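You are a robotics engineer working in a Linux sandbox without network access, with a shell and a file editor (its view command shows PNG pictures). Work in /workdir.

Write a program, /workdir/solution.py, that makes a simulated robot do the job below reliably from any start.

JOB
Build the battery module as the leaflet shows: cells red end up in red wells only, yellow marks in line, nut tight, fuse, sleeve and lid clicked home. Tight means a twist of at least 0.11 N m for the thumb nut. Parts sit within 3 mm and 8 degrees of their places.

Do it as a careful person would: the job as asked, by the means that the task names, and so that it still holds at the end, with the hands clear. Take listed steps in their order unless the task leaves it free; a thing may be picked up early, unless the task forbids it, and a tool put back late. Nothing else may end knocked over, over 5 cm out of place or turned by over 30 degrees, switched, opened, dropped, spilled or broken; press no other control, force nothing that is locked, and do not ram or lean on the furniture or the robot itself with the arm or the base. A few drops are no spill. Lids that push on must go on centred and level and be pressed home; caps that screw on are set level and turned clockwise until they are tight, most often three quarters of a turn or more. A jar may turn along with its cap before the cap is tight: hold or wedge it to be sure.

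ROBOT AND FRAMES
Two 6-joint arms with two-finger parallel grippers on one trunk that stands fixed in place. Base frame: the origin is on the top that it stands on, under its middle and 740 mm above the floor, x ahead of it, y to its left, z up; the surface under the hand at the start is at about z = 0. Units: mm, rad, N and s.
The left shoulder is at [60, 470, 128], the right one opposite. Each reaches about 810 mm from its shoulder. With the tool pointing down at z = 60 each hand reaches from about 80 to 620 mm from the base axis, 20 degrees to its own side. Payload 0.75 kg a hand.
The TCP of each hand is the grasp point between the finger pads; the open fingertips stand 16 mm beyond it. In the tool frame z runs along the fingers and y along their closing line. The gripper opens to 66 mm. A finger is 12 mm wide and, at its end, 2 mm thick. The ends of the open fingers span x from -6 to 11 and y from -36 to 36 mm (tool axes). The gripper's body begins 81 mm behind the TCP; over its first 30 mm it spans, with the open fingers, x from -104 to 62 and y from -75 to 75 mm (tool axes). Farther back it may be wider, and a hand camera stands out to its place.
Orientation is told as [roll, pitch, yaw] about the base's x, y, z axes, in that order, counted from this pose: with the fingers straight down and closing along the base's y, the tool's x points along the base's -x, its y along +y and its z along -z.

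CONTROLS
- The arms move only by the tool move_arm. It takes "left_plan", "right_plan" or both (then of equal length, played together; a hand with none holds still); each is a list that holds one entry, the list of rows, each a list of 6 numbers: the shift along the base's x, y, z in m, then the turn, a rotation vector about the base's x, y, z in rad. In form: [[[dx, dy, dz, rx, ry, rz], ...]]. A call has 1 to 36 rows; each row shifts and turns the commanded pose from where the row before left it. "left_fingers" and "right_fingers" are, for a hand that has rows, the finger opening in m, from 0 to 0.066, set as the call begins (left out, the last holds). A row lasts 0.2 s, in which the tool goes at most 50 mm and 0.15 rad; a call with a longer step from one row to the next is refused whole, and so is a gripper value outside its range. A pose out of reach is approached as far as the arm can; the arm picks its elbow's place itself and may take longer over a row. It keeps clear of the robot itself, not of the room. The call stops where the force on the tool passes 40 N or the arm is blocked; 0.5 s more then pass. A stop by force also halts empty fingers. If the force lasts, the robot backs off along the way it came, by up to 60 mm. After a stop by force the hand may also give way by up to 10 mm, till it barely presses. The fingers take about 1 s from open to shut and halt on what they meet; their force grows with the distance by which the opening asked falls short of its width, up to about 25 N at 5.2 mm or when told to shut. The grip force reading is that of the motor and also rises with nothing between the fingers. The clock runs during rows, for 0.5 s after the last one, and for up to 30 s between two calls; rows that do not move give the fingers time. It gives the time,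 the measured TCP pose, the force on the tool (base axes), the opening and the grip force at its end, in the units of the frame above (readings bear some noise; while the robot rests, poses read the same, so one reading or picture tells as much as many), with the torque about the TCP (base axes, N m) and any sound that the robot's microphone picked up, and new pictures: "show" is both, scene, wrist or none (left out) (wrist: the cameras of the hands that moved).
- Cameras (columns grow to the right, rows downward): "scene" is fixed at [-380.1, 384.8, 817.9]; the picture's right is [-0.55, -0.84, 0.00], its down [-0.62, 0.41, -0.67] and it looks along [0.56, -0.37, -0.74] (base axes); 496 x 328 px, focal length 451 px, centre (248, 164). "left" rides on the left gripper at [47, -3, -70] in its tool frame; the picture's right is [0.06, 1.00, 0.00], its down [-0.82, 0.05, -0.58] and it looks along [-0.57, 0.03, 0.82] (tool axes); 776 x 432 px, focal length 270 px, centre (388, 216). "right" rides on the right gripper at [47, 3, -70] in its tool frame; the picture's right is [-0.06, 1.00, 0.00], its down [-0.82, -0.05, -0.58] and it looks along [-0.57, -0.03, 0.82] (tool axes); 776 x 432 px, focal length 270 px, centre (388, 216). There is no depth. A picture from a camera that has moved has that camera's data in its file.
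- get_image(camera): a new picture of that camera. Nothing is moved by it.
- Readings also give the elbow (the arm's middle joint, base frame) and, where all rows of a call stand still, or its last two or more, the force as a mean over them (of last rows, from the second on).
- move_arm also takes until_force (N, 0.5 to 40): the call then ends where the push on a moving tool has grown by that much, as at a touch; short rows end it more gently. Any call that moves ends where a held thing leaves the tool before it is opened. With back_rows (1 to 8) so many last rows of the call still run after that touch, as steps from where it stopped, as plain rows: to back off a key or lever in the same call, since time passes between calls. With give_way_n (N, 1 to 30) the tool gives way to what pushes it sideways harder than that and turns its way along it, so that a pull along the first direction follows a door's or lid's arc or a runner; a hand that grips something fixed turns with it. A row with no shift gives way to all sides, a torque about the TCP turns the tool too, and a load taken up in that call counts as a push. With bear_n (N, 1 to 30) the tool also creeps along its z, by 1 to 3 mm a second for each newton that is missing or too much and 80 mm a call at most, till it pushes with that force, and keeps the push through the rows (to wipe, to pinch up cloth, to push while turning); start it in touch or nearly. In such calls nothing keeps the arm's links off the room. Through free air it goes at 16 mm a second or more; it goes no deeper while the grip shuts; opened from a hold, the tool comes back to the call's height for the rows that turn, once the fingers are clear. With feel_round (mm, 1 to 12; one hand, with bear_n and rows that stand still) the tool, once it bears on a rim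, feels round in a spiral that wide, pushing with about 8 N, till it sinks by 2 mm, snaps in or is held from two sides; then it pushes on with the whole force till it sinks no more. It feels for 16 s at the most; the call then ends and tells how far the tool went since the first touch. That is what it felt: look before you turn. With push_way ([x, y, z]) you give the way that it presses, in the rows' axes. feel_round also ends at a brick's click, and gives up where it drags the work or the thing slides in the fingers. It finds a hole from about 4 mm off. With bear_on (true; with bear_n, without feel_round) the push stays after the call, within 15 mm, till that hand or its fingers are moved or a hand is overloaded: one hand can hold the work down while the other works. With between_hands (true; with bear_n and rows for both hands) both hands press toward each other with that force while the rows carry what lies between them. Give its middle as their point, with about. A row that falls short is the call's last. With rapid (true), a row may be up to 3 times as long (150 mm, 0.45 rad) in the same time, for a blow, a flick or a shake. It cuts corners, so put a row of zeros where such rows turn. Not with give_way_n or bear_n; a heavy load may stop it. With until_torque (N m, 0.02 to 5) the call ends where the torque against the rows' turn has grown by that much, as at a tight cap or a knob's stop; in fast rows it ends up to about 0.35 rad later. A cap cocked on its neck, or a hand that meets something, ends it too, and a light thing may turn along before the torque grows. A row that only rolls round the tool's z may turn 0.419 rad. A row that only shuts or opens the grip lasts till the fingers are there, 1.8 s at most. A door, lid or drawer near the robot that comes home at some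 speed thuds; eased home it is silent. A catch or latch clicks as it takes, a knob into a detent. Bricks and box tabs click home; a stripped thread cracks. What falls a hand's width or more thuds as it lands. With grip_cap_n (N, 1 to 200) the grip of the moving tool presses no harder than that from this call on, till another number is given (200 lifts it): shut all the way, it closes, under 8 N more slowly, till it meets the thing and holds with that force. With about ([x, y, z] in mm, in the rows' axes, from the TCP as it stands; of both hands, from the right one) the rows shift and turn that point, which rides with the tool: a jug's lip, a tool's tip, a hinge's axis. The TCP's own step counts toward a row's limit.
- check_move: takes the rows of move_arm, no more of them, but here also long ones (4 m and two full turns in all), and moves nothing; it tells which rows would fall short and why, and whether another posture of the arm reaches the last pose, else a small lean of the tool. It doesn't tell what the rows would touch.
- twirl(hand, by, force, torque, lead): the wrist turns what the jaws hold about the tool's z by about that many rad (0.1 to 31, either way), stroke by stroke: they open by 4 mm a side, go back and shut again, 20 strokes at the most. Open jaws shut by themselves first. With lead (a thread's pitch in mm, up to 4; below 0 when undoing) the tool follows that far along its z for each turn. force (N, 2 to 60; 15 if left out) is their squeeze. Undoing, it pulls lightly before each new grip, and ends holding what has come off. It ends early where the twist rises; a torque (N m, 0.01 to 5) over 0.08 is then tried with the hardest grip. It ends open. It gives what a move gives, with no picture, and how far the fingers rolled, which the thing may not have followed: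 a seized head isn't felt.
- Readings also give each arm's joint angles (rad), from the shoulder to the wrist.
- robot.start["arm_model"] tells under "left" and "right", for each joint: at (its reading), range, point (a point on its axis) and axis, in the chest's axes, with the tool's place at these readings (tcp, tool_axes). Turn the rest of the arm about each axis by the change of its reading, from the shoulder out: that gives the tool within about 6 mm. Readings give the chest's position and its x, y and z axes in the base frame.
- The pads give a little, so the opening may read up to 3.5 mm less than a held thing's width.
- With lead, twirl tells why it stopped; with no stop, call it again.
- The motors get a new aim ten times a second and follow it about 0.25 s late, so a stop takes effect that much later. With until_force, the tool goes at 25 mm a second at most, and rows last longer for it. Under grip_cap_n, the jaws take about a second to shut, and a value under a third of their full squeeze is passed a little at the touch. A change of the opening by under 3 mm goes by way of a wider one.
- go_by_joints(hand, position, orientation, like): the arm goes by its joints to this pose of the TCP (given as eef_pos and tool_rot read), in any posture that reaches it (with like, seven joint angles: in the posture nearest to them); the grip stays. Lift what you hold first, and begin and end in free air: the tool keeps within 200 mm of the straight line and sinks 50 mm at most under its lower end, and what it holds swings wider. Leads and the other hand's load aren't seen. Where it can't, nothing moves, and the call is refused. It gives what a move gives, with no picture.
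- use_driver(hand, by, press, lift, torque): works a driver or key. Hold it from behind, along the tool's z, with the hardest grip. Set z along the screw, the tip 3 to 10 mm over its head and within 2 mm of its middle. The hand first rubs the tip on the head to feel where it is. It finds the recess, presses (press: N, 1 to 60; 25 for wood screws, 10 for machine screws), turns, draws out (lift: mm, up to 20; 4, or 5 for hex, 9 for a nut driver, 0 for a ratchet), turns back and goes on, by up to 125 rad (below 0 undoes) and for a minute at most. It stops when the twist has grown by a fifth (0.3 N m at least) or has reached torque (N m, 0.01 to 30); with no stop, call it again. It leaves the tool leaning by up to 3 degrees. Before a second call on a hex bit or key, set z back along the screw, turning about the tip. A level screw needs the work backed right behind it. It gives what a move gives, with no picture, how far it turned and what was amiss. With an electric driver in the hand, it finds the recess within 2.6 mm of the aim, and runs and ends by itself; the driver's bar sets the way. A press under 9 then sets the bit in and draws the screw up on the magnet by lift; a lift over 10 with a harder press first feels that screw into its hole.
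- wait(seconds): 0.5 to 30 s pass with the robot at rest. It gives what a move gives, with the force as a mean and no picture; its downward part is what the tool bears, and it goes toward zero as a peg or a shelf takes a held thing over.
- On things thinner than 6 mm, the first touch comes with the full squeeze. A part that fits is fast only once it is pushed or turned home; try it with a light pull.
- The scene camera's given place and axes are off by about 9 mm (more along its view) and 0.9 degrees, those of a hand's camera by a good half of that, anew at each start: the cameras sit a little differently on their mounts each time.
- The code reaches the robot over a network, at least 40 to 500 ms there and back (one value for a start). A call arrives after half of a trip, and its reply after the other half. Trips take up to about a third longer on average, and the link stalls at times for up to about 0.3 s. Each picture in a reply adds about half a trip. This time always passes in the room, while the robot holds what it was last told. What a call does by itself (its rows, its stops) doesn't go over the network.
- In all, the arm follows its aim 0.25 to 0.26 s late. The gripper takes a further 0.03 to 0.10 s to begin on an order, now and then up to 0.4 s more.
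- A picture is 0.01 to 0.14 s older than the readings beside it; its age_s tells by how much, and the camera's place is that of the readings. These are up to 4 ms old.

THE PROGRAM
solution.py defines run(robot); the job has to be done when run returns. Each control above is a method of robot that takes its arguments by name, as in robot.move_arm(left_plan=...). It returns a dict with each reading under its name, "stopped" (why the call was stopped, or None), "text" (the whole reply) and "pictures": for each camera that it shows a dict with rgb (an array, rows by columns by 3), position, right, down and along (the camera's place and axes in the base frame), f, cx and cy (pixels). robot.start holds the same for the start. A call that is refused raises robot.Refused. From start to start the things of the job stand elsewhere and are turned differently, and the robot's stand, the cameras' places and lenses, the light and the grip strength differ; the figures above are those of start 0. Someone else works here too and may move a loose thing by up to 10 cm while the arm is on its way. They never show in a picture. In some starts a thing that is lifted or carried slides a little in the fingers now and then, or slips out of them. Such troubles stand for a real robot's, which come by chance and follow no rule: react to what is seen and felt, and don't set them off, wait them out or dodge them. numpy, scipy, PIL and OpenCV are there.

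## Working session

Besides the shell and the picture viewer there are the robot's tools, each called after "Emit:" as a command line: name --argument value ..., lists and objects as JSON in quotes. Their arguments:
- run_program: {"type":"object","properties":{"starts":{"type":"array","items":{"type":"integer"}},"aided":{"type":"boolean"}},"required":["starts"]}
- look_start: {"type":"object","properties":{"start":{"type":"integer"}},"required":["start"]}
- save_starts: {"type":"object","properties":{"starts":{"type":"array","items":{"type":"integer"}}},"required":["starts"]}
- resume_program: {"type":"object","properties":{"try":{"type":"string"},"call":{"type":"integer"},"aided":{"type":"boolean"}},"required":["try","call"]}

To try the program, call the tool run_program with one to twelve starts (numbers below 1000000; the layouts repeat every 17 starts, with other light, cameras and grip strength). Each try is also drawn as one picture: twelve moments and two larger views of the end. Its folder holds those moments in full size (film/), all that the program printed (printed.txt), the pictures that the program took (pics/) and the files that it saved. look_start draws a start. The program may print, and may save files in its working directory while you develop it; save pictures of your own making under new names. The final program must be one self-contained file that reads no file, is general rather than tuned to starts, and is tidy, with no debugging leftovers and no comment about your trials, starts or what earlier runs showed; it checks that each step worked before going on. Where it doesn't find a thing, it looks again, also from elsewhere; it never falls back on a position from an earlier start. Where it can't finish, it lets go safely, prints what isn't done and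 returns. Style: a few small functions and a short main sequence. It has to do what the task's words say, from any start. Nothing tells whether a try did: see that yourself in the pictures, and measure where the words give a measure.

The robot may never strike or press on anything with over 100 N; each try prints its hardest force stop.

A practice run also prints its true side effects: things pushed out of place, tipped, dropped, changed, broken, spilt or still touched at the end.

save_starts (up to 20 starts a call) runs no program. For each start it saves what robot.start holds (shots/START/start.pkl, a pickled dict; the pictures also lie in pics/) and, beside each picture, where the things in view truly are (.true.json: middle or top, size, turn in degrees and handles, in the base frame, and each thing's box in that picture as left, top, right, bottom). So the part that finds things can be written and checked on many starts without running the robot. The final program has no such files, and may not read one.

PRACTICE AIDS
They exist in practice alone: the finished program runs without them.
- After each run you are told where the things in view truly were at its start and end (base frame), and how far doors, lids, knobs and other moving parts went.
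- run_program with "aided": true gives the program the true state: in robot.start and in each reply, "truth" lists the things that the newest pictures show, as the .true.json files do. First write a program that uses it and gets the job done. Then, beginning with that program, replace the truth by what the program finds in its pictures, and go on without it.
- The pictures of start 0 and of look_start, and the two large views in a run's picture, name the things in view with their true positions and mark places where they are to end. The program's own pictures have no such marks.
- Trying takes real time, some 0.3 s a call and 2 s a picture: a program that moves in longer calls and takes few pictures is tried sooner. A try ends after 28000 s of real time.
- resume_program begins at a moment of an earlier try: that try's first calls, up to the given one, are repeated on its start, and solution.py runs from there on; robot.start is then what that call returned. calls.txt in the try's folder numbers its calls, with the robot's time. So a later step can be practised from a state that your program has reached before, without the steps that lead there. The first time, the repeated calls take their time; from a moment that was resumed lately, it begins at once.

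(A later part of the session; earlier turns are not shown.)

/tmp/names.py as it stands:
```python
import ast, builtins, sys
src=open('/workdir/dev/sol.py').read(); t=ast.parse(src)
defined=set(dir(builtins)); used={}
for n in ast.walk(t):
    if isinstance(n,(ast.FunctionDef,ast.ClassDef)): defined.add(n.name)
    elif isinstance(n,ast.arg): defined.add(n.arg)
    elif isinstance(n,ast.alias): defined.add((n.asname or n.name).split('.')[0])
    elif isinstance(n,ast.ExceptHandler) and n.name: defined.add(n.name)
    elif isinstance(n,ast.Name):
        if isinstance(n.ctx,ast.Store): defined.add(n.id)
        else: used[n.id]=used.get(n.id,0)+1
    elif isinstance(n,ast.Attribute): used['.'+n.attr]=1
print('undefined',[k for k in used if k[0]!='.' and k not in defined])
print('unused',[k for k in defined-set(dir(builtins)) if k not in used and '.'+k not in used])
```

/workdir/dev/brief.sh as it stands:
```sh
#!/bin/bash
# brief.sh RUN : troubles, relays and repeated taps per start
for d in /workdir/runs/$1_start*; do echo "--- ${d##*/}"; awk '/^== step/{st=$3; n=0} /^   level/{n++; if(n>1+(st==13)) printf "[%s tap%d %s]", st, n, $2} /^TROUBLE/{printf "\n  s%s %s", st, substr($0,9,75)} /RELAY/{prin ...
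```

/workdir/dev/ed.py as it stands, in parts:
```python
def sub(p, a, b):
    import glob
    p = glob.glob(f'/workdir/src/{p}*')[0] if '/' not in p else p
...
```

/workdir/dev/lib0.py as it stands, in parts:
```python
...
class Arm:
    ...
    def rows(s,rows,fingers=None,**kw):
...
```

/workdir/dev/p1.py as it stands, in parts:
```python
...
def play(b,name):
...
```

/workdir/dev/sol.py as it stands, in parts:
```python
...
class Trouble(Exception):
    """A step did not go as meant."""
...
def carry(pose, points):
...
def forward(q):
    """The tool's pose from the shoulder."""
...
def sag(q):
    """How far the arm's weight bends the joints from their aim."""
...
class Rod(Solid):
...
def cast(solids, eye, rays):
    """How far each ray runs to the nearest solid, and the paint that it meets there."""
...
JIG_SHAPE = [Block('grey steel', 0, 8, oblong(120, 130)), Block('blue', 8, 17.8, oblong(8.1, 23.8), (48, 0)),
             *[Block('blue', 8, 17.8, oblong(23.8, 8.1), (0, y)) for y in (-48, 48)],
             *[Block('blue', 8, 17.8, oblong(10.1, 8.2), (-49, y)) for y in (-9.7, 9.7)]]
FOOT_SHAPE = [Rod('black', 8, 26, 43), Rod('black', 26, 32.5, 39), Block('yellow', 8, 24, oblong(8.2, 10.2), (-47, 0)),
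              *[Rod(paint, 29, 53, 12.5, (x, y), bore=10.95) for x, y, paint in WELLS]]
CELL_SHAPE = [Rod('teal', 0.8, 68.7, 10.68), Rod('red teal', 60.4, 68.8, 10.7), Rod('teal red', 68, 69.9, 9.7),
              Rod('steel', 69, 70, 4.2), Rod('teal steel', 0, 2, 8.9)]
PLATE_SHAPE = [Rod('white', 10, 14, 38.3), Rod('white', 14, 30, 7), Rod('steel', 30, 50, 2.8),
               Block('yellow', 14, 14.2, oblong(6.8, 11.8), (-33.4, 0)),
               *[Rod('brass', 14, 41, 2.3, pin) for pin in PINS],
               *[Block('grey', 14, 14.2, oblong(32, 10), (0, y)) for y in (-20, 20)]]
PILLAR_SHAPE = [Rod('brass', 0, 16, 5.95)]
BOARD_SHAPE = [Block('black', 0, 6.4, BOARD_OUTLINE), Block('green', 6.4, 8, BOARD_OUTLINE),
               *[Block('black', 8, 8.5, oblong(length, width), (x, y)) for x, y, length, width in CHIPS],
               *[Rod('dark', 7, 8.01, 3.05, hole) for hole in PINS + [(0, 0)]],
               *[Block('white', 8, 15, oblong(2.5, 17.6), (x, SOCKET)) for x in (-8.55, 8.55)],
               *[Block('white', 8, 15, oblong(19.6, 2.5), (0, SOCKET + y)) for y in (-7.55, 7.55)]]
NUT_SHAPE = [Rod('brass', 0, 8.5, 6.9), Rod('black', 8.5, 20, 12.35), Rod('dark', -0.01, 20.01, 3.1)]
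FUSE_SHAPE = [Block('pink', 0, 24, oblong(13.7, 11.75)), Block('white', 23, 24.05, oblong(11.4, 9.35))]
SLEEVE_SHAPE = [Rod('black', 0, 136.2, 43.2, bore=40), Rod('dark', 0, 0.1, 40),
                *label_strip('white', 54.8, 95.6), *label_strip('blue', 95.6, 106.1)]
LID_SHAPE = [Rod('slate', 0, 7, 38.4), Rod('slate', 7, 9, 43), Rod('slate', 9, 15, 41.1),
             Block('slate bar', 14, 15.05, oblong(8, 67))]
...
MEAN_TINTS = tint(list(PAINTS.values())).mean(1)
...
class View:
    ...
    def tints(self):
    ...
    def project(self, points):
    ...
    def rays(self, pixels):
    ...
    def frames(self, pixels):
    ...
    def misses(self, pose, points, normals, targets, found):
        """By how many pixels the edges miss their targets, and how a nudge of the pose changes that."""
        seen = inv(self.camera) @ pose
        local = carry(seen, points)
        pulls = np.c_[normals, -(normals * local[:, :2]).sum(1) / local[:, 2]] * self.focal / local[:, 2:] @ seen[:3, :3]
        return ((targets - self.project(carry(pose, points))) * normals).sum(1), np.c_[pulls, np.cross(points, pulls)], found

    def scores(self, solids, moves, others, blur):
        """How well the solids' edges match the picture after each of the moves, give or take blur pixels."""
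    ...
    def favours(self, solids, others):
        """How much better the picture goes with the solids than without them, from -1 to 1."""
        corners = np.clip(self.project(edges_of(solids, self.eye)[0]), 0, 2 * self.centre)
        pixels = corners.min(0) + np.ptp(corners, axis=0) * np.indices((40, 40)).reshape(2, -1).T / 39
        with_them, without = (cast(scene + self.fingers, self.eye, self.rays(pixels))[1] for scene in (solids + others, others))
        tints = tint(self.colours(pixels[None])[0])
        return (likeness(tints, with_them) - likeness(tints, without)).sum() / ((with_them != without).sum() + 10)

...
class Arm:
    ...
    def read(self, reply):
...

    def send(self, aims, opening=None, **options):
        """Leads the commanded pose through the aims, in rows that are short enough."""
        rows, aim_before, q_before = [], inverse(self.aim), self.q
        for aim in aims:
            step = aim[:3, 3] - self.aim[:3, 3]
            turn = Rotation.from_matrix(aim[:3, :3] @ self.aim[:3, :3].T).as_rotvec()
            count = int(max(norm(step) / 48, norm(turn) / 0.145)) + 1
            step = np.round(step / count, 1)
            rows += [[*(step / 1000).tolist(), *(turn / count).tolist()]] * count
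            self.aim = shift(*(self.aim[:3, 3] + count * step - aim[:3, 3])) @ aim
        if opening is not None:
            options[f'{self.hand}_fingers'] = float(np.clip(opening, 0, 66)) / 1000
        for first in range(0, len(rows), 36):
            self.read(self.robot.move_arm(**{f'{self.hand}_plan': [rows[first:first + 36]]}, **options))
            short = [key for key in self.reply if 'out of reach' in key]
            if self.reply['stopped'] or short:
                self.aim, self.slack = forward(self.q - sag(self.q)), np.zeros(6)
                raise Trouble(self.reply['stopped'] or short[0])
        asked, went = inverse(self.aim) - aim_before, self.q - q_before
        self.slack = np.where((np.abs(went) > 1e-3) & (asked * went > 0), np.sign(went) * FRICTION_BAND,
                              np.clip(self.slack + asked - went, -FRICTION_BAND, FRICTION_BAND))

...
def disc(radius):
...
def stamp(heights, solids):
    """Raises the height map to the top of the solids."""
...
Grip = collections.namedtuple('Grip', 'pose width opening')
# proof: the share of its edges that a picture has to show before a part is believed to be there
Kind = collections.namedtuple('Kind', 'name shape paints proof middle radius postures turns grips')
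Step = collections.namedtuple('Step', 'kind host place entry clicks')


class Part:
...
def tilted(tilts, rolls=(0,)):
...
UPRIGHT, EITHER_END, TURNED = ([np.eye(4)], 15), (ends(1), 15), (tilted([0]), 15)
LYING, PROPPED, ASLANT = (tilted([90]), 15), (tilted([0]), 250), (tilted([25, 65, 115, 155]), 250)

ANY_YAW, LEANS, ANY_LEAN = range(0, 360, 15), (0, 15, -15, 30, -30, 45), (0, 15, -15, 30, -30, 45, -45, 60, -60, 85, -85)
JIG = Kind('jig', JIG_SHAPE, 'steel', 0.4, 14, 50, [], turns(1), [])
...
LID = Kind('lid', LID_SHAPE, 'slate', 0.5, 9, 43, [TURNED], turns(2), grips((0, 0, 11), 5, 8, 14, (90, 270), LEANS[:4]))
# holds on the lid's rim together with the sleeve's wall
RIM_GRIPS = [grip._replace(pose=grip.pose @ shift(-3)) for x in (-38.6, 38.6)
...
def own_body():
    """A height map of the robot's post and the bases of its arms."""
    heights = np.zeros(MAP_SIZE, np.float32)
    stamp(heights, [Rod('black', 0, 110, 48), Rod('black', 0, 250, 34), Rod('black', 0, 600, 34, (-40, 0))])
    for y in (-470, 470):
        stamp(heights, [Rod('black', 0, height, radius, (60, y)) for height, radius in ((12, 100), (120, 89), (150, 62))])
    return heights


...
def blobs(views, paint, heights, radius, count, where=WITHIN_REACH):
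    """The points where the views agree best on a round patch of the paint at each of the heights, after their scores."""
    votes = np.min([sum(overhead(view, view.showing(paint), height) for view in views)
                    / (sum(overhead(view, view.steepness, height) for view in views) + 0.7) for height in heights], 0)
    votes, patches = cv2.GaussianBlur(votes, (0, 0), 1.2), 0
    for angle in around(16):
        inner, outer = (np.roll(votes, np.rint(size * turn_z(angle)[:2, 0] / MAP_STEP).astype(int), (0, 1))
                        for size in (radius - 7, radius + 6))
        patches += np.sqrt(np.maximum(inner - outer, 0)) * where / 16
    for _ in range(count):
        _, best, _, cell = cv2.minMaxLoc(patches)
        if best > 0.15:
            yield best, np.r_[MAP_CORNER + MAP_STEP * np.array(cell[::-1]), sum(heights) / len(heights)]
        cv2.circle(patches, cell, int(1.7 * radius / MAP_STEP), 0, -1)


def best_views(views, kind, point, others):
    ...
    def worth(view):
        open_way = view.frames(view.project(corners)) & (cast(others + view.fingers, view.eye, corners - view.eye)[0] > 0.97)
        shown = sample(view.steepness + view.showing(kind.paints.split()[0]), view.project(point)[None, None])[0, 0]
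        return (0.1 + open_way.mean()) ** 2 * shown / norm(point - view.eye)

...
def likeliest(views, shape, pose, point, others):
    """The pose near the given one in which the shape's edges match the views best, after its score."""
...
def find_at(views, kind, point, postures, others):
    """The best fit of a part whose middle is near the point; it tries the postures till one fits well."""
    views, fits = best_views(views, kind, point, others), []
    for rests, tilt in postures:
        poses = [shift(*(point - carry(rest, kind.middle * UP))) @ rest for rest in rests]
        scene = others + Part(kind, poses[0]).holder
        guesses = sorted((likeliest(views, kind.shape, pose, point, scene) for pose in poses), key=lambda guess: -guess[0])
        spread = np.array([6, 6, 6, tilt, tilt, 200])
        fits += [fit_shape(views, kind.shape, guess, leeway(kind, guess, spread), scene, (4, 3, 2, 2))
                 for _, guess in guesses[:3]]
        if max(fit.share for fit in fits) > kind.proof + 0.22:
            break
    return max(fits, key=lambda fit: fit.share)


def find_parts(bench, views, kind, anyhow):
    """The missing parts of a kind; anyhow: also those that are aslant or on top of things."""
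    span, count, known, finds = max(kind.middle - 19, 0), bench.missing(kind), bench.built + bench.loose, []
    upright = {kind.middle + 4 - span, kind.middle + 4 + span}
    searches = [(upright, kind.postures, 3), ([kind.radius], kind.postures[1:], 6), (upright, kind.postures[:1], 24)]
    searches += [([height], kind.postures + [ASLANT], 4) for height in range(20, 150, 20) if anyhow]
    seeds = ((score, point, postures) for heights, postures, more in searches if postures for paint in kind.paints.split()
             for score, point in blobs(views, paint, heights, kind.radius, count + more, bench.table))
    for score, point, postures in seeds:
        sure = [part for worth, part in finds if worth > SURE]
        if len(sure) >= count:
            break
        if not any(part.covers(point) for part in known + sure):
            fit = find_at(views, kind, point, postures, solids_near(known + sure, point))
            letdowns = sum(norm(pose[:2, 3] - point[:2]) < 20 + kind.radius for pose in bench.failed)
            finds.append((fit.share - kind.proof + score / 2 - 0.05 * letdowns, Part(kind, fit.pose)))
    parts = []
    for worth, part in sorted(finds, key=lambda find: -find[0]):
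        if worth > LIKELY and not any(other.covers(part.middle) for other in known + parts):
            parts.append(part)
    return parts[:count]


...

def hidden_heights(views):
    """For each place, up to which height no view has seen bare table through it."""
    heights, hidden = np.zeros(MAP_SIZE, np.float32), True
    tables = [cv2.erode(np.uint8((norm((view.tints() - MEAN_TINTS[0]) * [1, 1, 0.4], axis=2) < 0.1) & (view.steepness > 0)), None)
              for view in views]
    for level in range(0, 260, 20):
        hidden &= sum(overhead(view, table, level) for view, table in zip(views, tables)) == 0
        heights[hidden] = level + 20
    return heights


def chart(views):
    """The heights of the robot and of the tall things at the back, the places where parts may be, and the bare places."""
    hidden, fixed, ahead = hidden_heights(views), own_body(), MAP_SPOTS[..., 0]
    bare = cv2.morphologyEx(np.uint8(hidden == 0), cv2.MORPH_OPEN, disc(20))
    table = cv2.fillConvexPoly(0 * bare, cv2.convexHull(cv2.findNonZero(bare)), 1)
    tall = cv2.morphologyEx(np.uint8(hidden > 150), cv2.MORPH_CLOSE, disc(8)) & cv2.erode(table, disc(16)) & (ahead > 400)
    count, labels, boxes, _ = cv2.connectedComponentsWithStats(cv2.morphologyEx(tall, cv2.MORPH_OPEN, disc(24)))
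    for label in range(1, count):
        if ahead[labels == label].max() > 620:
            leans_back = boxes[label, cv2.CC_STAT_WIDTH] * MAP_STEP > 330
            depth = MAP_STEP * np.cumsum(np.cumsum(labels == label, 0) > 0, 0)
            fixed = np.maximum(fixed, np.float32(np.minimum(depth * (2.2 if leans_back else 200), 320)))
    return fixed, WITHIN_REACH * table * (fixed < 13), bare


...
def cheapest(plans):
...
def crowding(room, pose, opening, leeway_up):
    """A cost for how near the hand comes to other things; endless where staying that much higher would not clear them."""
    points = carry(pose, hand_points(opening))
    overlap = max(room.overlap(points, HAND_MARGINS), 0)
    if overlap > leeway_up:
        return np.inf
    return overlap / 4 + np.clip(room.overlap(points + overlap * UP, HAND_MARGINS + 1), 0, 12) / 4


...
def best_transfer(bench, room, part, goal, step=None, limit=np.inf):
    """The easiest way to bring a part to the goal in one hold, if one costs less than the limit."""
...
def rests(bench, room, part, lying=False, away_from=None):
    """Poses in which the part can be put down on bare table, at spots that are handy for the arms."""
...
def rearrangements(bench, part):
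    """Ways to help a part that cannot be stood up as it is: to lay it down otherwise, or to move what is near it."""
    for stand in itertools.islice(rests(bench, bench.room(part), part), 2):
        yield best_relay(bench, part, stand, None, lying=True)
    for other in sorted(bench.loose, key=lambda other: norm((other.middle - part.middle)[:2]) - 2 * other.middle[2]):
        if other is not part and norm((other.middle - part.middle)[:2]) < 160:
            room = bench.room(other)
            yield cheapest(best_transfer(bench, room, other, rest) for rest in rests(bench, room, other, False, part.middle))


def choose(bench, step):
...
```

```bash
cd /workdir/dev && cat > /tmp/e7.py <<'E'
from ed import sub
sub('30', '''        pulls = np.c_[normals, -(normals * local[:, :2]).sum(1) / local[:, 2]] * self.focal / local[:, 2:] @ seen[:3, :3]
        return ((targets - self.project(carry(pose, points))) * normals).sum(1), np.c_[pulls, np.cross(points, pulls)], found
''', '''        receding = -(normals * local[:, :2]).sum(1) / local[:, 2]
        pulls = np.c_[normals, receding] * self.focal / local[:, 2:] @ seen[:3, :3]
        misses = ((targets - self.project(carry(pose, points))) * normals).sum(1)
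        return misses, np.c_[pulls, np.cross(points, pulls)], found
''')
sub('30', '''        with_them, without = (cast(scene + self.fingers, self.eye, self.rays(pixels))[1] for scene in (solids + others, others))
''', '''        with_them, without = (cast(scene + self.fingers, self.eye, self.rays(pixels))[1]
                              for scene in (solids + others, others))
''')
sub('55', '''        stamp(heights, [Rod('black', 0, height, radius, (60, y)) for height, radius in ((12, 100), (120, 89), (150, 62))])
''', '''        stamp(heights, [Rod('black', 0, *size, (60, y)) for size in ((12, 100), (120, 89), (150, 62))])
''')
sub('60', '''The points where the views agree best on a round patch of the paint at each of the heights, after their scores.''',
 '''Scores and points where the views agree best on a round patch of the paint at each of the heights.''')
sub('60', '''        open_way = view.frames(view.project(corners)) & (cast(others + view.fingers, view.eye, corners - view.eye)[0] > 0.97)
''', '''        open_way = cast(others + view.fingers, view.eye, corners - view.eye)[0] > 0.97
        open_way &= view.frames(view.project(corners))
''')
sub('60', '''        guesses = sorted((likeliest(views, kind.shape, pose, point, scene) for pose in poses), key=lambda guess: -guess[0])
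''', '''        guesses = [likeliest(views, kind.shape, pose, point, scene) for pose in poses]
''')
sub('60', '''for _, guess in guesses[:3]]''', '''for _, guess in sorted(guesses, key=lambda guess: -guess[0])[:3]]''')
sub('60', '''    seeds = ((score, point, postures) for heights, postures, more in searches if postures for paint in kind.paints.split()
''', '''    seeds = ((score, point, postures) for heights, postures, more in searches if postures
             for paint in kind.paints.split()
''')
sub('60', '''def hidden_heights(views):''', '''def bare_table(view):
    """The pixels that show nothing but the table."""
    alike = norm((view.tints() - MEAN_TINTS[0]) * [1, 1, 0.4], axis=2) < 0.1
    return cv2.erode(np.uint8(alike & (view.steepness > 0)), None)


def hidden_heights(views):''')
sub('60', '''    tables = [cv2.erode(np.uint8((norm((view.tints() - MEAN_TINTS[0]) * [1, 1, 0.4], axis=2) < 0.1) & (view.steepness > 0)), None)
              for view in views]
''', '''    tables = [bare_table(view) for view in views]
''')
sub('60', '''The heights of the robot and of the tall things at the back, the places where parts may be, and the bare places.''',
 '''Maps of the robot with the tall things at the back, of where parts may be, and of the bare table.''')
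sub('60', '''    tall = cv2.morphologyEx(np.uint8(hidden > 150), cv2.MORPH_CLOSE, disc(8)) & cv2.erode(table, disc(16)) & (ahead > 400)
''', '''    tall = cv2.morphologyEx(np.uint8(hidden > 150), cv2.MORPH_CLOSE, disc(8))
    tall &= cv2.erode(table, disc(16)) & (ahead > 400)
''')
sub('70', '''A cost for how near the hand comes to other things; endless where staying that much higher would not clear them.''',
 '''A cost for how near the hand comes to other things; endless where leeway_up higher it would still meet them.''')
sub('70', '''            yield cheapest(best_transfer(bench, room, other, rest) for rest in rests(bench, room, other, False, part.middle))
''', '''            yield cheapest(best_transfer(bench, room, other, rest)
                           for rest in rests(bench, room, other, away_from=part.middle))
''')
p='/workdir/src/50_parts.py'; s=open(p).read()
a=s.index('ANY_YAW, LEANS, ANY_LEAN'); b=s.index("# holds on the lid's rim")
s=s[:a]+'''ANY_YAW, LEANS = range(0, 360, 15), (0, 15, -15, 30, -30, 45)
ANY_LEAN = LEANS + (-45, 60, -60, 85, -85)
JIG = Kind('jig', JIG_SHAPE, 'steel', proof=0.4, middle=14, radius=50)
FOOT = Kind('foot', FOOT_SHAPE, 'red', proof=0.4, middle=20, radius=43)
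CELL = Kind('cell', CELL_SHAPE, 'teal', proof=0.4, middle=35, radius=11, postures=[EITHER_END, LYING],
            turns=turns(24), grips=grips((0, 0, 62), 8, 21, 16, ANY_YAW, ANY_LEAN, 70))
PLATE = Kind('link plate', PLATE_SHAPE, 'white', proof=0.5, middle=12, radius=38, postures=[TURNED],
             grips=grips((0, 0, 25), 7, 14, 14, (0, 180), LEANS))
PILLAR = Kind('pillar', PILLAR_SHAPE, 'brass', proof=0.6, middle=8, radius=6, postures=[UPRIGHT, LYING],
              turns=turns(24, 16), grips=grips((0, 0, 11), 6, 12, 14, ANY_YAW, ANY_LEAN, 16))
BOARD = Kind('control board', BOARD_SHAPE, 'green', proof=0.3, middle=8, radius=32, postures=[PROPPED],
             grips=grips((0, 0, 5), 4, 55, 11, (90, 270), LEANS))
NUT = Kind('thumb nut', NUT_SHAPE, 'black dark', proof=0.65, middle=13, radius=12, postures=[UPRIGHT, TOPPLED],
           turns=turns(24), grips=grips((0, 0, 14), 4, 25, 14, ANY_YAW, ANY_LEAN + (135, -135)))
FUSE = Kind('fuse', FUSE_SHAPE, 'pink', proof=0.5, middle=12, radius=7, postures=[TURNED, ON_A_SIDE], turns=turns(2),
            grips=(grips((0, 0, 19), 7, 12, 16, (0, 180), ANY_LEAN, 24)
                   + grips((0, 0, 19), 7, 14, 14, (90, 270), ANY_LEAN, 24)))
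SLEEVE = Kind('sleeve', SLEEVE_SHAPE, 'black', proof=0.4, middle=67, radius=43, postures=[TURNED, LYING],
              grips=[grip._replace(pose=turn @ grip.pose) for turn in turns(24)
                     for grip in grips((0, 41.5, 125), 10, 3, 16, (0, 180), LEANS)])
LID = Kind('lid', LID_SHAPE, 'slate', proof=0.5, middle=9, radius=43, postures=[TURNED],
           turns=turns(2), grips=grips((0, 0, 11), 5, 8, 14, (90, 270), LEANS[:4]))
'''+s[b:]
open(p,'w').write(s)
sub('50', '''(tilted([25, 65, 115, 155]), 250)
''', '''(tilted([25, 65, 115, 155]), 250)
TOPPLED, ON_A_SIDE = (tilted([75, 180]), 100), (tilted([90], (0, 90)), 15)
''')
sub('50', '''# proof: the share of its edges that a picture has to show before a part is believed to be there
Kind = collections.namedtuple('Kind', 'name shape paints proof middle radius postures turns grips')
Step =''', '''# proof: the share of its edges that a picture has to show before a part is believed to be there
Kind = collections.namedtuple('Kind', 'name shape paints proof middle radius postures turns grips',
                              defaults=([], [np.eye(4)], []))
# place: the part's pose in its host's frame; entry: how far above that place it is first guided
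Step =''')
sub('40', '''            self.read(self.robot.move_arm(**{f'{self.hand}_plan': [rows[first:first + 36]]}, **options))
            short = [key for key in self.reply if 'out of reach' in key]
            if self.reply['stopped'] or short:
                self.aim, self.slack = forward(self.q - sag(self.q)), np.zeros(6)
                raise Trouble(self.reply['stopped'] or short[0])
''', '''            self.play(rows[first:first + 36], options)
''')
sub('40', '''    def send(self, aims, opening=None, **options):''', '''    def play(self, rows, options):
        """A call that is stopped or falls short leaves the command where the tool is."""
        self.read(self.robot.move_arm(**{f'{self.hand}_plan': [rows]}, **options))
        short = [key for key in self.reply if 'out of reach' in key]
        if self.reply['stopped'] or short:
            self.aim, self.slack = forward(self.q - sag(self.q)), np.zeros(6)
            raise Trouble(self.reply['stopped'] or short[0])

    def send(self, aims, opening=None, **options):''')
E
PYTHONPATH=. python3 /tmp/e7.py; cd ..; dev/build.sh dev/debug.py; python3 dev/names.py; awk 'length > 120' dev/sol.py | wc -l; cd dev; python n4.py 053_start86 | tail -3; awk '/^== step 11/{p=1} p' ../runs/053_start85/notes.txt | head -14 | cut -c1-250
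```

```text
1805 solution.py
undefined []
unused ['_']
0
053_start86 43s cel .56+.40 (.30+.27) pla .94+.79 pil .94+.57 boa .65+.52 nut .97+.67 fus .88+.55 sle .97+.27 (.42+.33) lid - (.41+.24) MISSING1
== step 11 thumb nut 538
PLAN 538 5.4 0s right thumb nut build [ 131. -332.   26.    0.    0.   28.] [240. -53. 155.  -0.  -0.  60.]
  539 r travel     [ 133.4 -333.9  107.9   -0.8    0.9   28.2] F [-1.4  1.7  3.1] w 50.1  {'right hand out of reach, approached as far as the arm can': "row 14 (row 14: the arm would meet the robot's body; short by 16.0 mm and 0.0 rad)"}
TROUBLE 539 right hand out of reach, approached as far as the arm can
PLAN 539 6.2 0s right thumb nut build [ 131. -332.   26.    0.    0.   28.] [240. -53. 155.  -0.  -0.  90.]
  540 r travel     [ 132.1 -334.3   99.8   -0.2    0.7   27.5] F [-0.4  1.6  3.2] w 50.1  {'right hand out of reach, approached as far as the arm can': "row 7 (row 7: the arm would meet the robot's body; short by 8.0 mm and 0.0 rad)"}
TROUBLE 540 right hand out of reach, approached as far as the arm can
PLAN 540 4.7 2s right thumb nut RELAY [ 132. -329.   26.    0.   15.   73.] [ 152. -203.   26.   -0.   15.   90.]
  541 r travel     [ 132.1 -330.3   70.    -0.1   15.2   73. ] F [ 2.4 -0.1  3.9] w 50.1  
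    v134 fit NUT 0.65 n30 [ 132.3 -334.3    3.     0.2   -0.    13. ] d [ 0.3 -2.3  2.9  1.7 -1.5 -0. ]
  543 r take_hold  [ 131.1 -332.6   49.9    0.1   15.4   73.2] F [-0.8  1.1  2.9] w 39.0  
    v135 fit NUT 0.63 n29 [ 132.  -334.2    3.2    0.2   -0.1   13. ] d [-0.3  0.2  0.2  1.  -0.8 -0. ]
  545 r glide      [ 132.9 -330.7   42.     0.2   15.5   73.3] F [-0.5  1.3  3.5] w 39.0  
  546 r glide      [ 132.7 -330.6   33.7    0.3   15.4   73.6] F [-1.1  2.2  3.9] w 39.0  
```

Emit:
run_program --starts '[88,89,90,91,92,93,94,95,96,97,98,99]' --aided true

```text
start 88: the program ran to its end; ended at 1459 s after 758 calls; force stops 0; side effects: none; picture: runs/057_start88/film.png
truly, at the start (base frame, mm): battery cell middle [60.0, 288.0, 35.0], turned 179.0 degrees; battery cell middle [247.0, 250.0, 43.0], turned -77.0 degrees; battery cell middle [287.0, 311.0, 43.0], turned -77.0 degrees; battery cell middle [259.0, 201.0, 43.0], turned -77.0 degrees; battery cell middle [309.0, 213.0, 43.0], turned -77.0 degrees; battery cell middle [146.0, -65.0, 35.0], turned -111.0 degrees; battery cell middle [298.0, 262.0, 43.0], turned -77.0 degrees; link plate middle [28.0, 137.0, 25.0], turned 65.0 degrees; contact pillar middle [111.0, -203.0, 8.0], turned 73.0 degrees; control board middle [204.0, -362.0, 16.0], turned 2.0 degrees; thumb nut middle [440.0, -373.0, 10.0], turned 86.0 degrees; pink fuse middle [153.0, 29.0, 12.0], turned -116.0 degrees; module sleeve middle [429.0, -135.0, 68.0], turned 166.0 degrees; module lid middle [416.0, -249.0, 8.0], turned -89.0 degrees; module foot middle [231.0, 0.0, 31.0], turned -90.0 degrees; cell board middle [278.0, 232.0, 11.0], turned -77.0 degrees
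truly, at the end (base frame, mm): module sleeve middle [235.0, 0.0, 93.0], turned -91.0 degrees; module lid middle [235.0, 0.0, 161.0], turned -90.0 degrees; parts board middle [223.0, -264.0, 8.0], turned -89.0 degrees; cell board middle [275.0, 234.0, 11.0], turned -76.0 degrees; ring binder middle [610.0, -600.0, 159.0], turned -88.0 degrees; pencil middle [643.0, -444.0, 89.0], turned -29.0 degrees; pen middle [646.0, -475.0, 75.0], turned 29.0 degrees; leaflet middle [542.0, 166.0, 133.0], turned -93.0 degrees; pen middle [669.0, -488.0, 75.0], turned 91.0 degrees; marker pen middle [673.0, -443.0, 72.0], turned 17.0 degrees; pen pot middle [670.0, -460.0, 49.0], turned -90.0 degrees; pencil middle [698.0, -476.0, 89.0], turned 150.0 degrees; pen middle [695.0, -446.0, 75.0], turned -152.0 degrees

start 89: the program ran to its end; ended at 1199 s after 759 calls; force stops 0; side effects: none; picture: runs/057_start89/film.png
truly, at the start (base frame, mm): battery cell middle [114.0, 324.0, 35.0], turned 66.0 degrees; battery cell middle [345.0, 283.0, 43.0], turned -110.0 degrees; battery cell middle [411.0, 312.0, 43.0], turned -110.0 degrees; battery cell middle [328.0, 236.0, 43.0], turned -110.0 degrees; battery cell middle [377.0, 218.0, 43.0], turned -110.0 degrees; battery cell middle [178.0, 83.0, 35.0], turned 96.0 degrees; battery cell middle [394.0, 265.0, 43.0], turned -110.0 degrees; link plate middle [248.0, -146.0, 25.0], turned -2.0 degrees; contact pillar middle [368.0, -396.0, 8.0], turned 122.0 degrees; control board middle [486.0, -256.0, 23.0], turned -48.0 degrees; thumb nut middle [163.0, 12.0, 10.0], turned -96.0 degrees; module sleeve middle [407.0, -108.0, 68.0], turned -7.0 degrees; module lid middle [494.0, -255.0, 8.0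], turned -146.0 degrees; module foot middle [281.0, 0.0, 31.0], turned -90.0 degrees; cell board middle [361.0, 250.0, 11.0], turned -110.0 degrees; parts board middle [260.0, -295.0, 8.0], turned -90.0 degrees
truly, at the end (base frame, mm): link plate middle [286.0, 0.0, 110.0], turned -90.0 degrees; control board middle [286.0, 0.0, 122.0], turned -91.0 degrees; thumb nut middle [286.0, 0.0, 133.0], turned -130.0 degrees; pink fuse middle [285.0, -27.0, 135.0], turned -91.0 degrees; module sleeve middle [285.0, 0.0, 93.0], turned -90.0 degrees; module lid middle [285.0, 0.0, 161.0], turned -90.0 degrees; parts board middle [260.0, -295.0, 8.0], turned -90.0 degrees; cell board middle [359.0, 252.0, 11.0], turned -109.0 degrees; ring binder middle [660.0, -600.0, 159.0], turned -88.0 degrees; pencil middle [693.0, -444.0, 89.0], turned -29.0 degrees; pen middle [696.0, -475.0, 75.0], turned 29.0 degrees

start 90: the program ran to its end; ended at 1193 s after 701 calls; force stops 0; side effects: none; picture: runs/057_start90/film.png
truly, at the start (base frame, mm): battery cell middle [216.0, 130.0, 35.0], turned -114.0 degrees; battery cell middle [295.0, 60.0, 43.0], turned -86.0 degrees; battery cell middle [344.0, 114.0, 43.0], turned -86.0 degrees; battery cell middle [72.0, -85.0, 35.0], turned -143.0 degrees; battery cell middle [351.0, 14.0, 43.0], turned -86.0 degrees; battery cell middle [71.0, -221.0, 35.0], turned -19.0 degrees; battery cell middle [347.0, 64.0, 43.0], turned -86.0 degrees; link plate middle [161.0, -285.0, 25.0], turned 83.0 degrees; contact pillar middle [424.0, -153.0, 8.0], turned 123.0 degrees; contact pillar middle [332.0, -167.0, 8.0], turned 138.0 degrees; control board middle [443.0, -425.0, 18.0], turned -110.0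 degrees; thumb nut middle [192.0, -589.0, 10.0], turned -119.0 degrees; pink fuse middle [375.0, -129.0, 12.0], turned -150.0 degrees; module sleeve middle [376.0, -316.0, 68.0], turned -97.0 degrees; module lid middle [493.0, -441.0, 8.0], turned 84.0 degrees; cell board middle [323.0, 37.0, 11.0], turned -86.0 degrees
truly, at the end (base frame, mm): module sleeve middle [235.0, -150.0, 93.0], turned -89.0 degrees; module lid middle [235.0, -150.0, 161.0], turned 91.0 degrees; parts board middle [210.0, -445.0, 8.0], turned -90.0 degrees; module foot middle [231.0, -150.0, 31.0], turned -90.0 degrees; pencil middle [643.0, -594.0, 89.0], turned -29.0 degrees; pen middle [646.0, -625.0, 75.0], turned 29.0 degrees; ring binder middle [610.0, -750.0, 159.0], turned -88.0 degrees; marker pen middle [673.0, -593.0, 72.0], turned 17.0 degrees

start 91: the program ran to its end; ended at 1452 s after 755 calls; force stops 0; side effects: none; picture: runs/057_start91/film.png
truly, at the start (base frame, mm): battery cell middle [159.0, 250.0, 35.0], turned 174.0 degrees; battery cell middle [267.0, 267.0, 43.0], turned -109.0 degrees; battery cell middle [333.0, 297.0, 43.0], turned -109.0 degrees; battery cell middle [251.0, 220.0, 43.0], turned -109.0 degrees; battery cell middle [300.0, 203.0, 43.0], turned -109.0 degrees; battery cell middle [391.0, -28.0, 35.0], turned 128.0 degrees; battery cell middle [316.0, 250.0, 43.0], turned -109.0 degrees; link plate middle [130.0, -77.0, 25.0], turned -97.0 degrees; contact pillar middle [251.0, -114.0, 8.0], turned -150.0 degrees; contact pillar middle [482.0, -241.0, 8.0], turned -123.0 degrees; control board middle [173.0, -303.0, 8.0], turned -90.0 degrees; thumb nut middle [202.0, -443.0, 10.0], turned -24.0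 degrees; pink fuse middle [339.0, -419.0, 12.0], turned -128.0 degrees; module sleeve middle [440.0, -110.0, 68.0], turned -99.0 degrees; module lid middle [409.0, -332.0, 8.0], turned -53.0 degrees; cell board middle [284.0, 235.0, 11.0], turned -109.0 degrees
truly, at the end (base frame, mm): module sleeve middle [284.0, 0.0, 93.0], turned -91.0 degrees; module lid middle [284.0, 0.0, 161.0], turned 90.0 degrees; parts board middle [260.0, -295.0, 8.0], turned -90.0 degrees; cell board middle [280.0, 239.0, 11.0], turned -109.0 degrees; ring binder middle [660.0, -600.0, 159.0], turned -88.0 degrees; pencil middle [693.0, -444.0, 89.0], turned -29.0 degrees; pen middle [696.0, -475.0, 75.0], turned 29.0 degrees

start 92: the program ran to its end; ended at 1214 s after 753 calls; force stops 0; side effects: none; picture: runs/057_start92/film.png
truly, at the start (base frame, mm): battery cell middle [194.0, 124.0, 35.0], turned 136.0 degrees; battery cell middle [336.0, 191.0, 43.0], turned -106.0 degrees; battery cell middle [400.0, 224.0, 43.0], turned -106.0 degrees; battery cell middle [322.0, 143.0, 43.0], turned -106.0 degrees; battery cell middle [372.0, 128.0, 43.0], turned -106.0 degrees; battery cell middle [228.0, 14.0, 35.0], turned -132.0 degrees; battery cell middle [386.0, 176.0, 43.0], turned -106.0 degrees; link plate middle [47.0, -123.0, 25.0], turned 21.0 degrees; contact pillar middle [392.0, -238.0, 8.0], turned -38.0 degrees; control board middle [307.0, -549.0, 8.0], turned 168.0 degrees; thumb nut middle [176.0, -114.0, 10.0], turned -40.0 degrees; pink fuse middle [218.0, -465.0, 20.0], turned -174.0 degrees; module sleeve middle [305.0, -240.0, 68.0], turned 77.0 degrees; module lid middle [455.0, -425.0, 8.0], turned -150.0 degrees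; module foot middle [281.0, -100.0, 31.0], turned -90.0 degrees; cell board middle [354.0, 159.0, 11.0], turned -106.0 degrees
truly, at the end (base frame, mm): module sleeve middle [284.0, -100.0, 93.0], turned -91.0 degrees; module lid middle [284.0, -100.0, 161.0], turned -91.0 degrees; parts board middle [245.0, -429.0, 8.0], turned -82.0 degrees; cell board middle [349.0, 163.0, 11.0], turned -106.0 degrees; module foot middle [280.0, -100.0, 31.0], turned -90.0 degrees; pencil middle [693.0, -544.0, 89.0], turned -29.0 degrees; ring binder middle [660.0, -700.0, 159.0], turned -88.0 degrees

start 93: the program ran to its end; ended at 1205 s after 757 calls; force stops 0; side effects: none; picture: runs/057_start93/film.png
truly, at the start (base frame, mm): battery cell middle [198.0, 259.0, 35.0], turned -115.0 degrees; battery cell middle [326.0, 245.0, 43.0], turned -103.0 degrees; battery cell middle [388.0, 282.0, 43.0], turned -103.0 degrees; battery cell middle [314.0, 196.0, 43.0], turned -103.0 degrees; battery cell middle [365.0, 184.0, 43.0], turned -103.0 degrees; battery cell middle [112.0, 24.0, 35.0], turned 97.0 degrees; battery cell middle [376.0, 233.0, 43.0], turned -103.0 degrees; link plate middle [169.0, -72.0, 25.0], turned 2.0 degrees; contact pillar middle [296.0, -106.0, 8.0], turned -26.0 degrees; contact pillar middle [417.0, -204.0, 8.0], turned 46.0 degrees; control board middle [531.0, -246.0, 23.0], turned -107.0 degrees; thumb nut middle [439.0, -322.0, 10.0], turned 99.0 degrees; pink fuse middle [255.0, -113.0, 12.0], turned -103.0 degrees; module sleeve middle [432.0, -21.0, 68.0], turned -4.0 degrees; module lid middle [528.0, -245.0, 8.0], turned 31.0 degrees; module foot middle [281.0, 0.0, 31.0], turned -90.0 degrees
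truly, at the end (base frame, mm): link plate middle [284.0, 0.0, 110.0], turned -92.0 degrees; control board middle [284.0, 0.0, 122.0], turned -93.0 degrees; thumb nut middle [284.0, 0.0, 133.0], turned 122.0 degrees; pink fuse middle [282.0, -27.0, 135.0], turned -95.0 degrees; module sleeve middle [284.0, 0.0, 93.0], turned -90.0 degrees; module lid middle [284.0, 0.0, 161.0], turned 90.0 degrees; parts board middle [260.0, -295.0, 8.0], turned -90.0 degrees; cell board middle [340.0, 218.0, 11.0], turned -103.0 degrees; ring binder middle [660.0, -600.0, 159.0], turned -88.0 degrees; pencil middle [693.0, -444.0, 89.0], turned -29.0 degrees; pen middle [696.0, -475.0, 75.0], turned 29.0 degrees

start 94: the program ran to its end; ended at 1390 s after 697 calls; force stops 0; side effects: none; picture: runs/057_start94/film.png
truly, at the start (base frame, mm): battery cell middle [65.0, 239.0, 35.0], turned -16.0 degrees; battery cell middle [62.0, 83.0, 35.0], turned -37.0 degrees; battery cell middle [223.0, 264.0, 43.0], turned -65.0 degrees; battery cell middle [218.0, 151.0, 43.0], turned -65.0 degrees; battery cell middle [265.0, 173.0, 43.0], turned -65.0 degrees; battery cell middle [76.0, -133.0, 35.0], turned -134.0 degrees; battery cell middle [244.0, 219.0, 43.0], turned -65.0 degrees; link plate middle [-36.0, -192.0, 25.0], turned -129.0 degrees; contact pillar middle [403.0, -274.0, 8.0], turned -61.0 degrees; control board middle [373.0, -386.0, 20.0], turned -45.0 degrees; thumb nut middle [251.0, -487.0, 10.0], turned 123.0 degrees; pink fuse middle [260.0, -364.0, 12.0], turned 104.0 degrees; module sleeve middle [287.0, -167.0, 68.0], turned -20.0 degrees; module lid middle [335.0, -413.0, 8.0], turned -86.0 degrees; cell board middle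 [231.0, 185.0, 11.0], turned -65.0 degrees; module foot middle [181.0, -50.0, 31.0], turned -90.0 degrees
truly, at the end (base frame, mm): module sleeve middle [184.0, -50.0, 93.0], turned -90.0 degrees; module lid middle [184.0, -50.0, 161.0], turned -90.0 degrees; parts board middle [160.0, -345.0, 8.0], turned -90.0 degrees; pencil middle [593.0, -494.0, 89.0], turned -29.0 degrees; ring binder middle [560.0, -650.0, 159.0], turned -88.0 degrees; pen middle [596.0, -525.0, 75.0], turned 29.0 degrees; cell board middle [228.0, 191.0, 11.0], turned -64.0 degrees; marker pen middle [623.0, -493.0, 72.0], turned 17.0 degrees; pen middle [619.0, -538.0, 75.0], turned 91.0 degrees; pen middle [645.0, -496.0, 75.0], turned -152.0 degrees; pen pot middle [620.0, -510.0, 49.0], turned -90.0 degrees; pencil middle [648.0, -526.0, 89.0], turned 150.0 degrees

start 95: the program ran to its end; ended at 1245 s after 759 calls; force stops 0; side effects: none; picture: runs/057_start95/film.png
truly, at the start (base frame, mm): battery cell middle [298.0, 241.0, 43.0], turned -64.0 degrees; battery cell middle [322.0, 309.0, 43.0], turned -64.0 degrees; battery cell middle [320.0, 196.0, 43.0], turned -64.0 degrees; battery cell middle [367.0, 219.0, 43.0], turned -64.0 degrees; battery cell middle [225.0, -107.0, 35.0], turned 64.0 degrees; battery cell middle [344.0, 264.0, 43.0], turned -64.0 degrees; link plate middle [116.0, 160.0, 25.0], turned -26.0 degrees; contact pillar middle [88.0, -257.0, 8.0], turned 10.0 degrees; control board middle [306.0, -202.0, 15.0], turned -165.0 degrees; thumb nut middle [328.0, -118.0, 10.0], turned 17.0 degrees; pink fuse middle [122.0, -344.0, 12.0], turned 6.0 degrees; module sleeve middle [441.0, -51.0, 68.0], turned -150.0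 degrees; module lid middle [368.0, -363.0, 8.0], turned -166.0 degrees; cell board middle [332.0, 230.0, 11.0], turned -64.0 degrees; module foot middle [281.0, 0.0, 31.0], turned -90.0 degrees; parts board middle [245.0, -242.0, 8.0], turned -91.0 degrees
truly, at the end (base frame, mm): module sleeve middle [285.0, 0.0, 93.0], turned -90.0 degrees; module lid middle [285.0, 0.0, 161.0], turned -91.0 degrees; parts board middle [245.0, -242.0, 8.0], turned -91.0 degrees; cell board middle [330.0, 231.0, 11.0], turned -63.0 degrees; ring binder middle [660.0, -600.0, 159.0], turned -88.0 degrees; pencil middle [693.0, -444.0, 89.0], turned -29.0 degrees; pen middle [696.0, -475.0, 75.0], turned 29.0 degrees

start 96: the program ran to its end; ended at 1196 s after 697 calls; force stops 0; side effects: none; picture: runs/057_start96/film.png
truly, at the start (base frame, mm): battery cell middle [108.0, 156.0, 35.0], turned -46.0 degrees; battery cell middle [334.0, 236.0, 43.0], turned -74.0 degrees; battery cell middle [312.0, 125.0, 43.0], turned -74.0 degrees; battery cell middle [361.0, 140.0, 43.0], turned -74.0 degrees; battery cell middle [247.0, -166.0, 35.0], turned -145.0 degrees; battery cell middle [348.0, 188.0, 43.0], turned -74.0 degrees; link plate middle [119.0, -216.0, 25.0], turned -22.0 degrees; control board middle [231.0, -478.0, 13.0], turned 55.0 degrees; thumb nut middle [498.0, -441.0, 10.0], turned 106.0 degrees; pink fuse middle [317.0, -177.0, 12.0], turned 53.0 degrees; module sleeve middle [403.0, -180.0, 68.0], turned 14.0 degrees; module lid middle [511.0, -322.0, 8.0], turned -87.0 degrees; module foot middle [281.0, -50.0, 31.0], turned -90.0 degrees; cell board middle [330.0, 157.0, 11.0], turned -74.0 degrees; parts board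 middle [282.0, -370.0, 8.0], turned -92.0 degrees; leaflet middle [629.0, 23.0, 133.0], turned -104.0 degrees
truly, at the end (base frame, mm): module sleeve middle [285.0, -50.0, 93.0], turned -89.0 degrees; module lid middle [285.0, -50.0, 161.0], turned -90.0 degrees; parts board middle [282.0, -370.0, 8.0], turned -92.0 degrees; cell board middle [326.0, 160.0, 11.0], turned -73.0 degrees; ring binder middle [660.0, -650.0, 159.0], turned -88.0 degrees; pencil middle [693.0, -494.0, 89.0], turned -29.0 degrees; pen middle [696.0, -525.0, 75.0], turned 29.0 degrees

start 97: the program ran to its end; ended at 1261 s after 783 calls; force stops 0; side effects: none; picture: runs/057_start97/film.png
truly, at the start (base frame, mm): battery cell middle [90.0, 172.0, 35.0], turned 30.0 degrees; battery cell middle [261.0, 236.0, 43.0], turned -86.0 degrees; battery cell middle [309.0, 289.0, 43.0], turned -86.0 degrees; battery cell middle [264.0, 186.0, 43.0], turned -86.0 degrees; battery cell middle [316.0, 189.0, 43.0], turned -86.0 degrees; battery cell middle [182.0, 37.0, 35.0], turned -109.0 degrees; battery cell middle [312.0, 239.0, 43.0], turned -86.0 degrees; link plate middle [143.0, -220.0, 25.0], turned 71.0 degrees; contact pillar middle [475.0, -173.0, 8.0], turned 43.0 degrees; contact pillar middle [301.0, -146.0, 8.0], turned 146.0 degrees; control board middle [453.0, -367.0, 18.0], turned 66.0 degrees; thumb nut middle [372.0, -494.0, 10.0], turned -107.0 degrees; pink fuse middle [161.0, -313.0, 12.0], turned -12.0 degrees; module sleeve middle [384.0, -196.0, 68.0], turned 8.0 degrees; module lid middle [402.0, -361.0, 8.0], turned -98.0 degrees; module foot middle [281.0, -50.0, 31.0], turned -90.0 degrees
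truly, at the end (base frame, mm): module sleeve middle [285.0, -50.0, 93.0], turned -90.0 degrees; module lid middle [285.0, -50.0, 161.0], turned -91.0 degrees; parts board middle [260.0, -345.0, 8.0], turned -90.0 degrees; cell board middle [281.0, 220.0, 11.0], turned -85.0 degrees; ring binder middle [660.0, -650.0, 159.0], turned -88.0 degrees; pencil middle [693.0, -494.0, 89.0], turned -29.0 degrees; pen middle [696.0, -525.0, 75.0], turned 29.0 degrees

start 98: the program ran to its end; ended at 1228 s after 698 calls; force stops 0; side effects: none; picture: runs/057_start98/film.png
truly, at the start (base frame, mm): battery cell middle [163.0, 184.0, 35.0], turned -26.0 degrees; battery cell middle [255.0, 244.0, 43.0], turned -91.0 degrees; battery cell middle [308.0, 293.0, 43.0], turned -91.0 degrees; battery cell middle [255.0, 194.0, 43.0], turned -91.0 degrees; battery cell middle [307.0, 194.0, 43.0], turned -91.0 degrees; battery cell middle [181.0, 83.0, 35.0], turned 172.0 degrees; battery cell middle [307.0, 243.0, 43.0], turned -91.0 degrees; link plate middle [374.0, 47.0, 25.0], turned -163.0 degrees; contact pillar middle [460.0, -213.0, 8.0], turned -75.0 degrees; contact pillar middle [210.0, -120.0, 8.0], turned 30.0 degrees; control board middle [112.0, -37.0, 8.0], turned 156.0 degrees; thumb nut middle [145.0, -151.0, 10.0], turned 55.0 degrees; pink fuse middle [244.0, -167.0, 12.0], turned -170.0 degrees; module sleeve middle [343.0, -171.0, 68.0], turned -108.0 degrees; module lid middle [445.0, -338.0, 8.0], turned -12.0 degrees; module foot middle [231.0, 0.0, 31.0], turned -90.0 degrees
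truly, at the end (base frame, mm): module sleeve middle [235.0, 0.0, 93.0], turned -90.0 degrees; module lid middle [235.0, 0.0, 161.0], turned 90.0 degrees; parts board middle [210.0, -295.0, 8.0], turned -90.0 degrees; cell board middle [277.0, 222.0, 11.0], turned -89.0 degrees; ring binder middle [610.0, -600.0, 159.0], turned -88.0 degrees; pencil middle [643.0, -444.0, 89.0], turned -29.0 degrees; pen middle [646.0, -475.0, 75.0], turned 29.0 degrees; pen middle [669.0, -488.0, 75.0], turned 91.0 degrees; marker pen middle [673.0, -443.0, 72.0], turned 17.0 degrees; pen pot middle [670.0, -460.0, 49.0], turned -90.0 degrees; pencil middle [698.0, -476.0, 89.0], turned 150.0 degrees; pen middle [695.0, -446.0, 75.0], turned -152.0 degrees

start 99: the program ran to its end; ended at 1353 s after 722 calls; force stops 0; side effects: none; picture: runs/057_start99/film.png
truly, at the start (base frame, mm): battery cell middle [135.0, 316.0, 35.0], turned -58.0 degrees; battery cell middle [128.0, 146.0, 35.0], turned -27.0 degrees; battery cell middle [400.0, 241.0, 43.0], turned -109.0 degrees; battery cell middle [318.0, 163.0, 43.0], turned -109.0 degrees; battery cell middle [367.0, 146.0, 43.0], turned -109.0 degrees; battery cell middle [194.0, -140.0, 35.0], turned 56.0 degrees; battery cell middle [384.0, 194.0, 43.0], turned -109.0 degrees; link plate middle [396.0, -75.0, 25.0], turned -83.0 degrees; contact pillar middle [185.0, -184.0, 8.0], turned -169.0 degrees; control board middle [585.0, -278.0, 16.0], turned 55.0 degrees; thumb nut middle [411.0, -366.0, 10.0], turned 83.0 degrees; pink fuse middle [309.0, -192.0, 12.0], turned -37.0 degrees; module sleeve middle [382.0, -238.0, 68.0], turned -85.0 degrees; module lid middle [584.0, -343.0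, 8.0], turned 8.0 degrees; module foot middle [281.0, -50.0, 31.0], turned -90.0 degrees; cell board middle [351.0, 178.0, 11.0], turned -109.0 degrees
truly, at the end (base frame, mm): module sleeve middle [285.0, -50.0, 93.0], turned -91.0 degrees; module lid middle [285.0, -50.0, 161.0], turned 89.0 degrees; parts board middle [260.0, -345.0, 8.0], turned -90.0 degrees; cell board middle [344.0, 184.0, 11.0], turned -107.0 degrees; ring binder middle [660.0, -650.0, 159.0], turned -88.0 degrees; pencil middle [693.0, -494.0, 89.0], turned -29.0 degrees; pen middle [696.0, -525.0, 75.0], turned 29.0 degrees
```

```bash
cd /workdir/dev && cat > sounds.sh <<'E'
#!/bin/bash
for d in /workdir/runs/$1_start*; do echo -n "${d##*start}: "; grep -o "'heard': '[^']*'" $d/notes.txt | sed "s/'heard': //" | tr '\n' ' '; echo; done | cut -c1-200
E
chmod +x sounds.sh; ./brief.sh 057 10 | grep -v 'torque grew by the amount asked; the\?$'; ./sounds.sh 057
```

```text
--- 057_start88

  s8 358 the pillar is not where it was
  s12 RELAY 622 6.5 fuse
--- 057_start89

--- 057_start90
[6 tap2 28.8][6 tap3 28.9][6 tap4 28.6][6 tap5 17.8]
--- 057_start91

  s11 RELAY 462 5.2 thumb
--- 057_start92

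  s3 RELAY 177 3.8 cell
  s5 RELAY 270 10.7 cell
  s6 RELAY 324 10.8 cell
  s11 614 stopped in row 28 (right hand): the torque grew by the amount asked; th[12 tap2 -0.9]
--- 057_start93

--- 057_start94
[10 tap2 20.6][10 tap3 0.6]
--- 057_start95
[3 tap2 0.1]
  s12 RELAY 593 5.2 fuse
--- 057_start96

  s12 RELAY 557 6.1 fuse
--- 057_start97
[1 tap2 1.1][4 tap2 16.1]
  s8 381 the pillar is too close to something
  s9 RELAY 420 7.3 pillar[9 tap2 -0.1][10 tap2 1.0]
--- 057_start98

  s8 358 the pillar is not where it was
  s9 396 the pillar is not where it was
--- 057_start99

  s12 563 the fuse is too close to something
  s12 RELAY 563 0.0 sleeve
88: 'snap' 'snap' 'snap' 
89: 'snap' 'snap' 'snap, pop' 'snap' 
90: 'snap' 'snap' 'snap, pop' 'snap' 
91: 'snap' 'snap' 'snap, pop' 'snap' 
92: 'snap' 'snap' 'snap' 
93: 'snap' 'snap' 'snap' 
94: 'snap' 'snap' 'snap' 
95: 'snap' 'snap' 'snap, pop' 'snap' 
96: 'snap' 'snap' 'snap' 
97: 'snap' 'snap' 'snap' 
98: 'snap' 'snap' 'snap' 
99: 'snap' 'snap' 'snap, pop' 'snap' 
```

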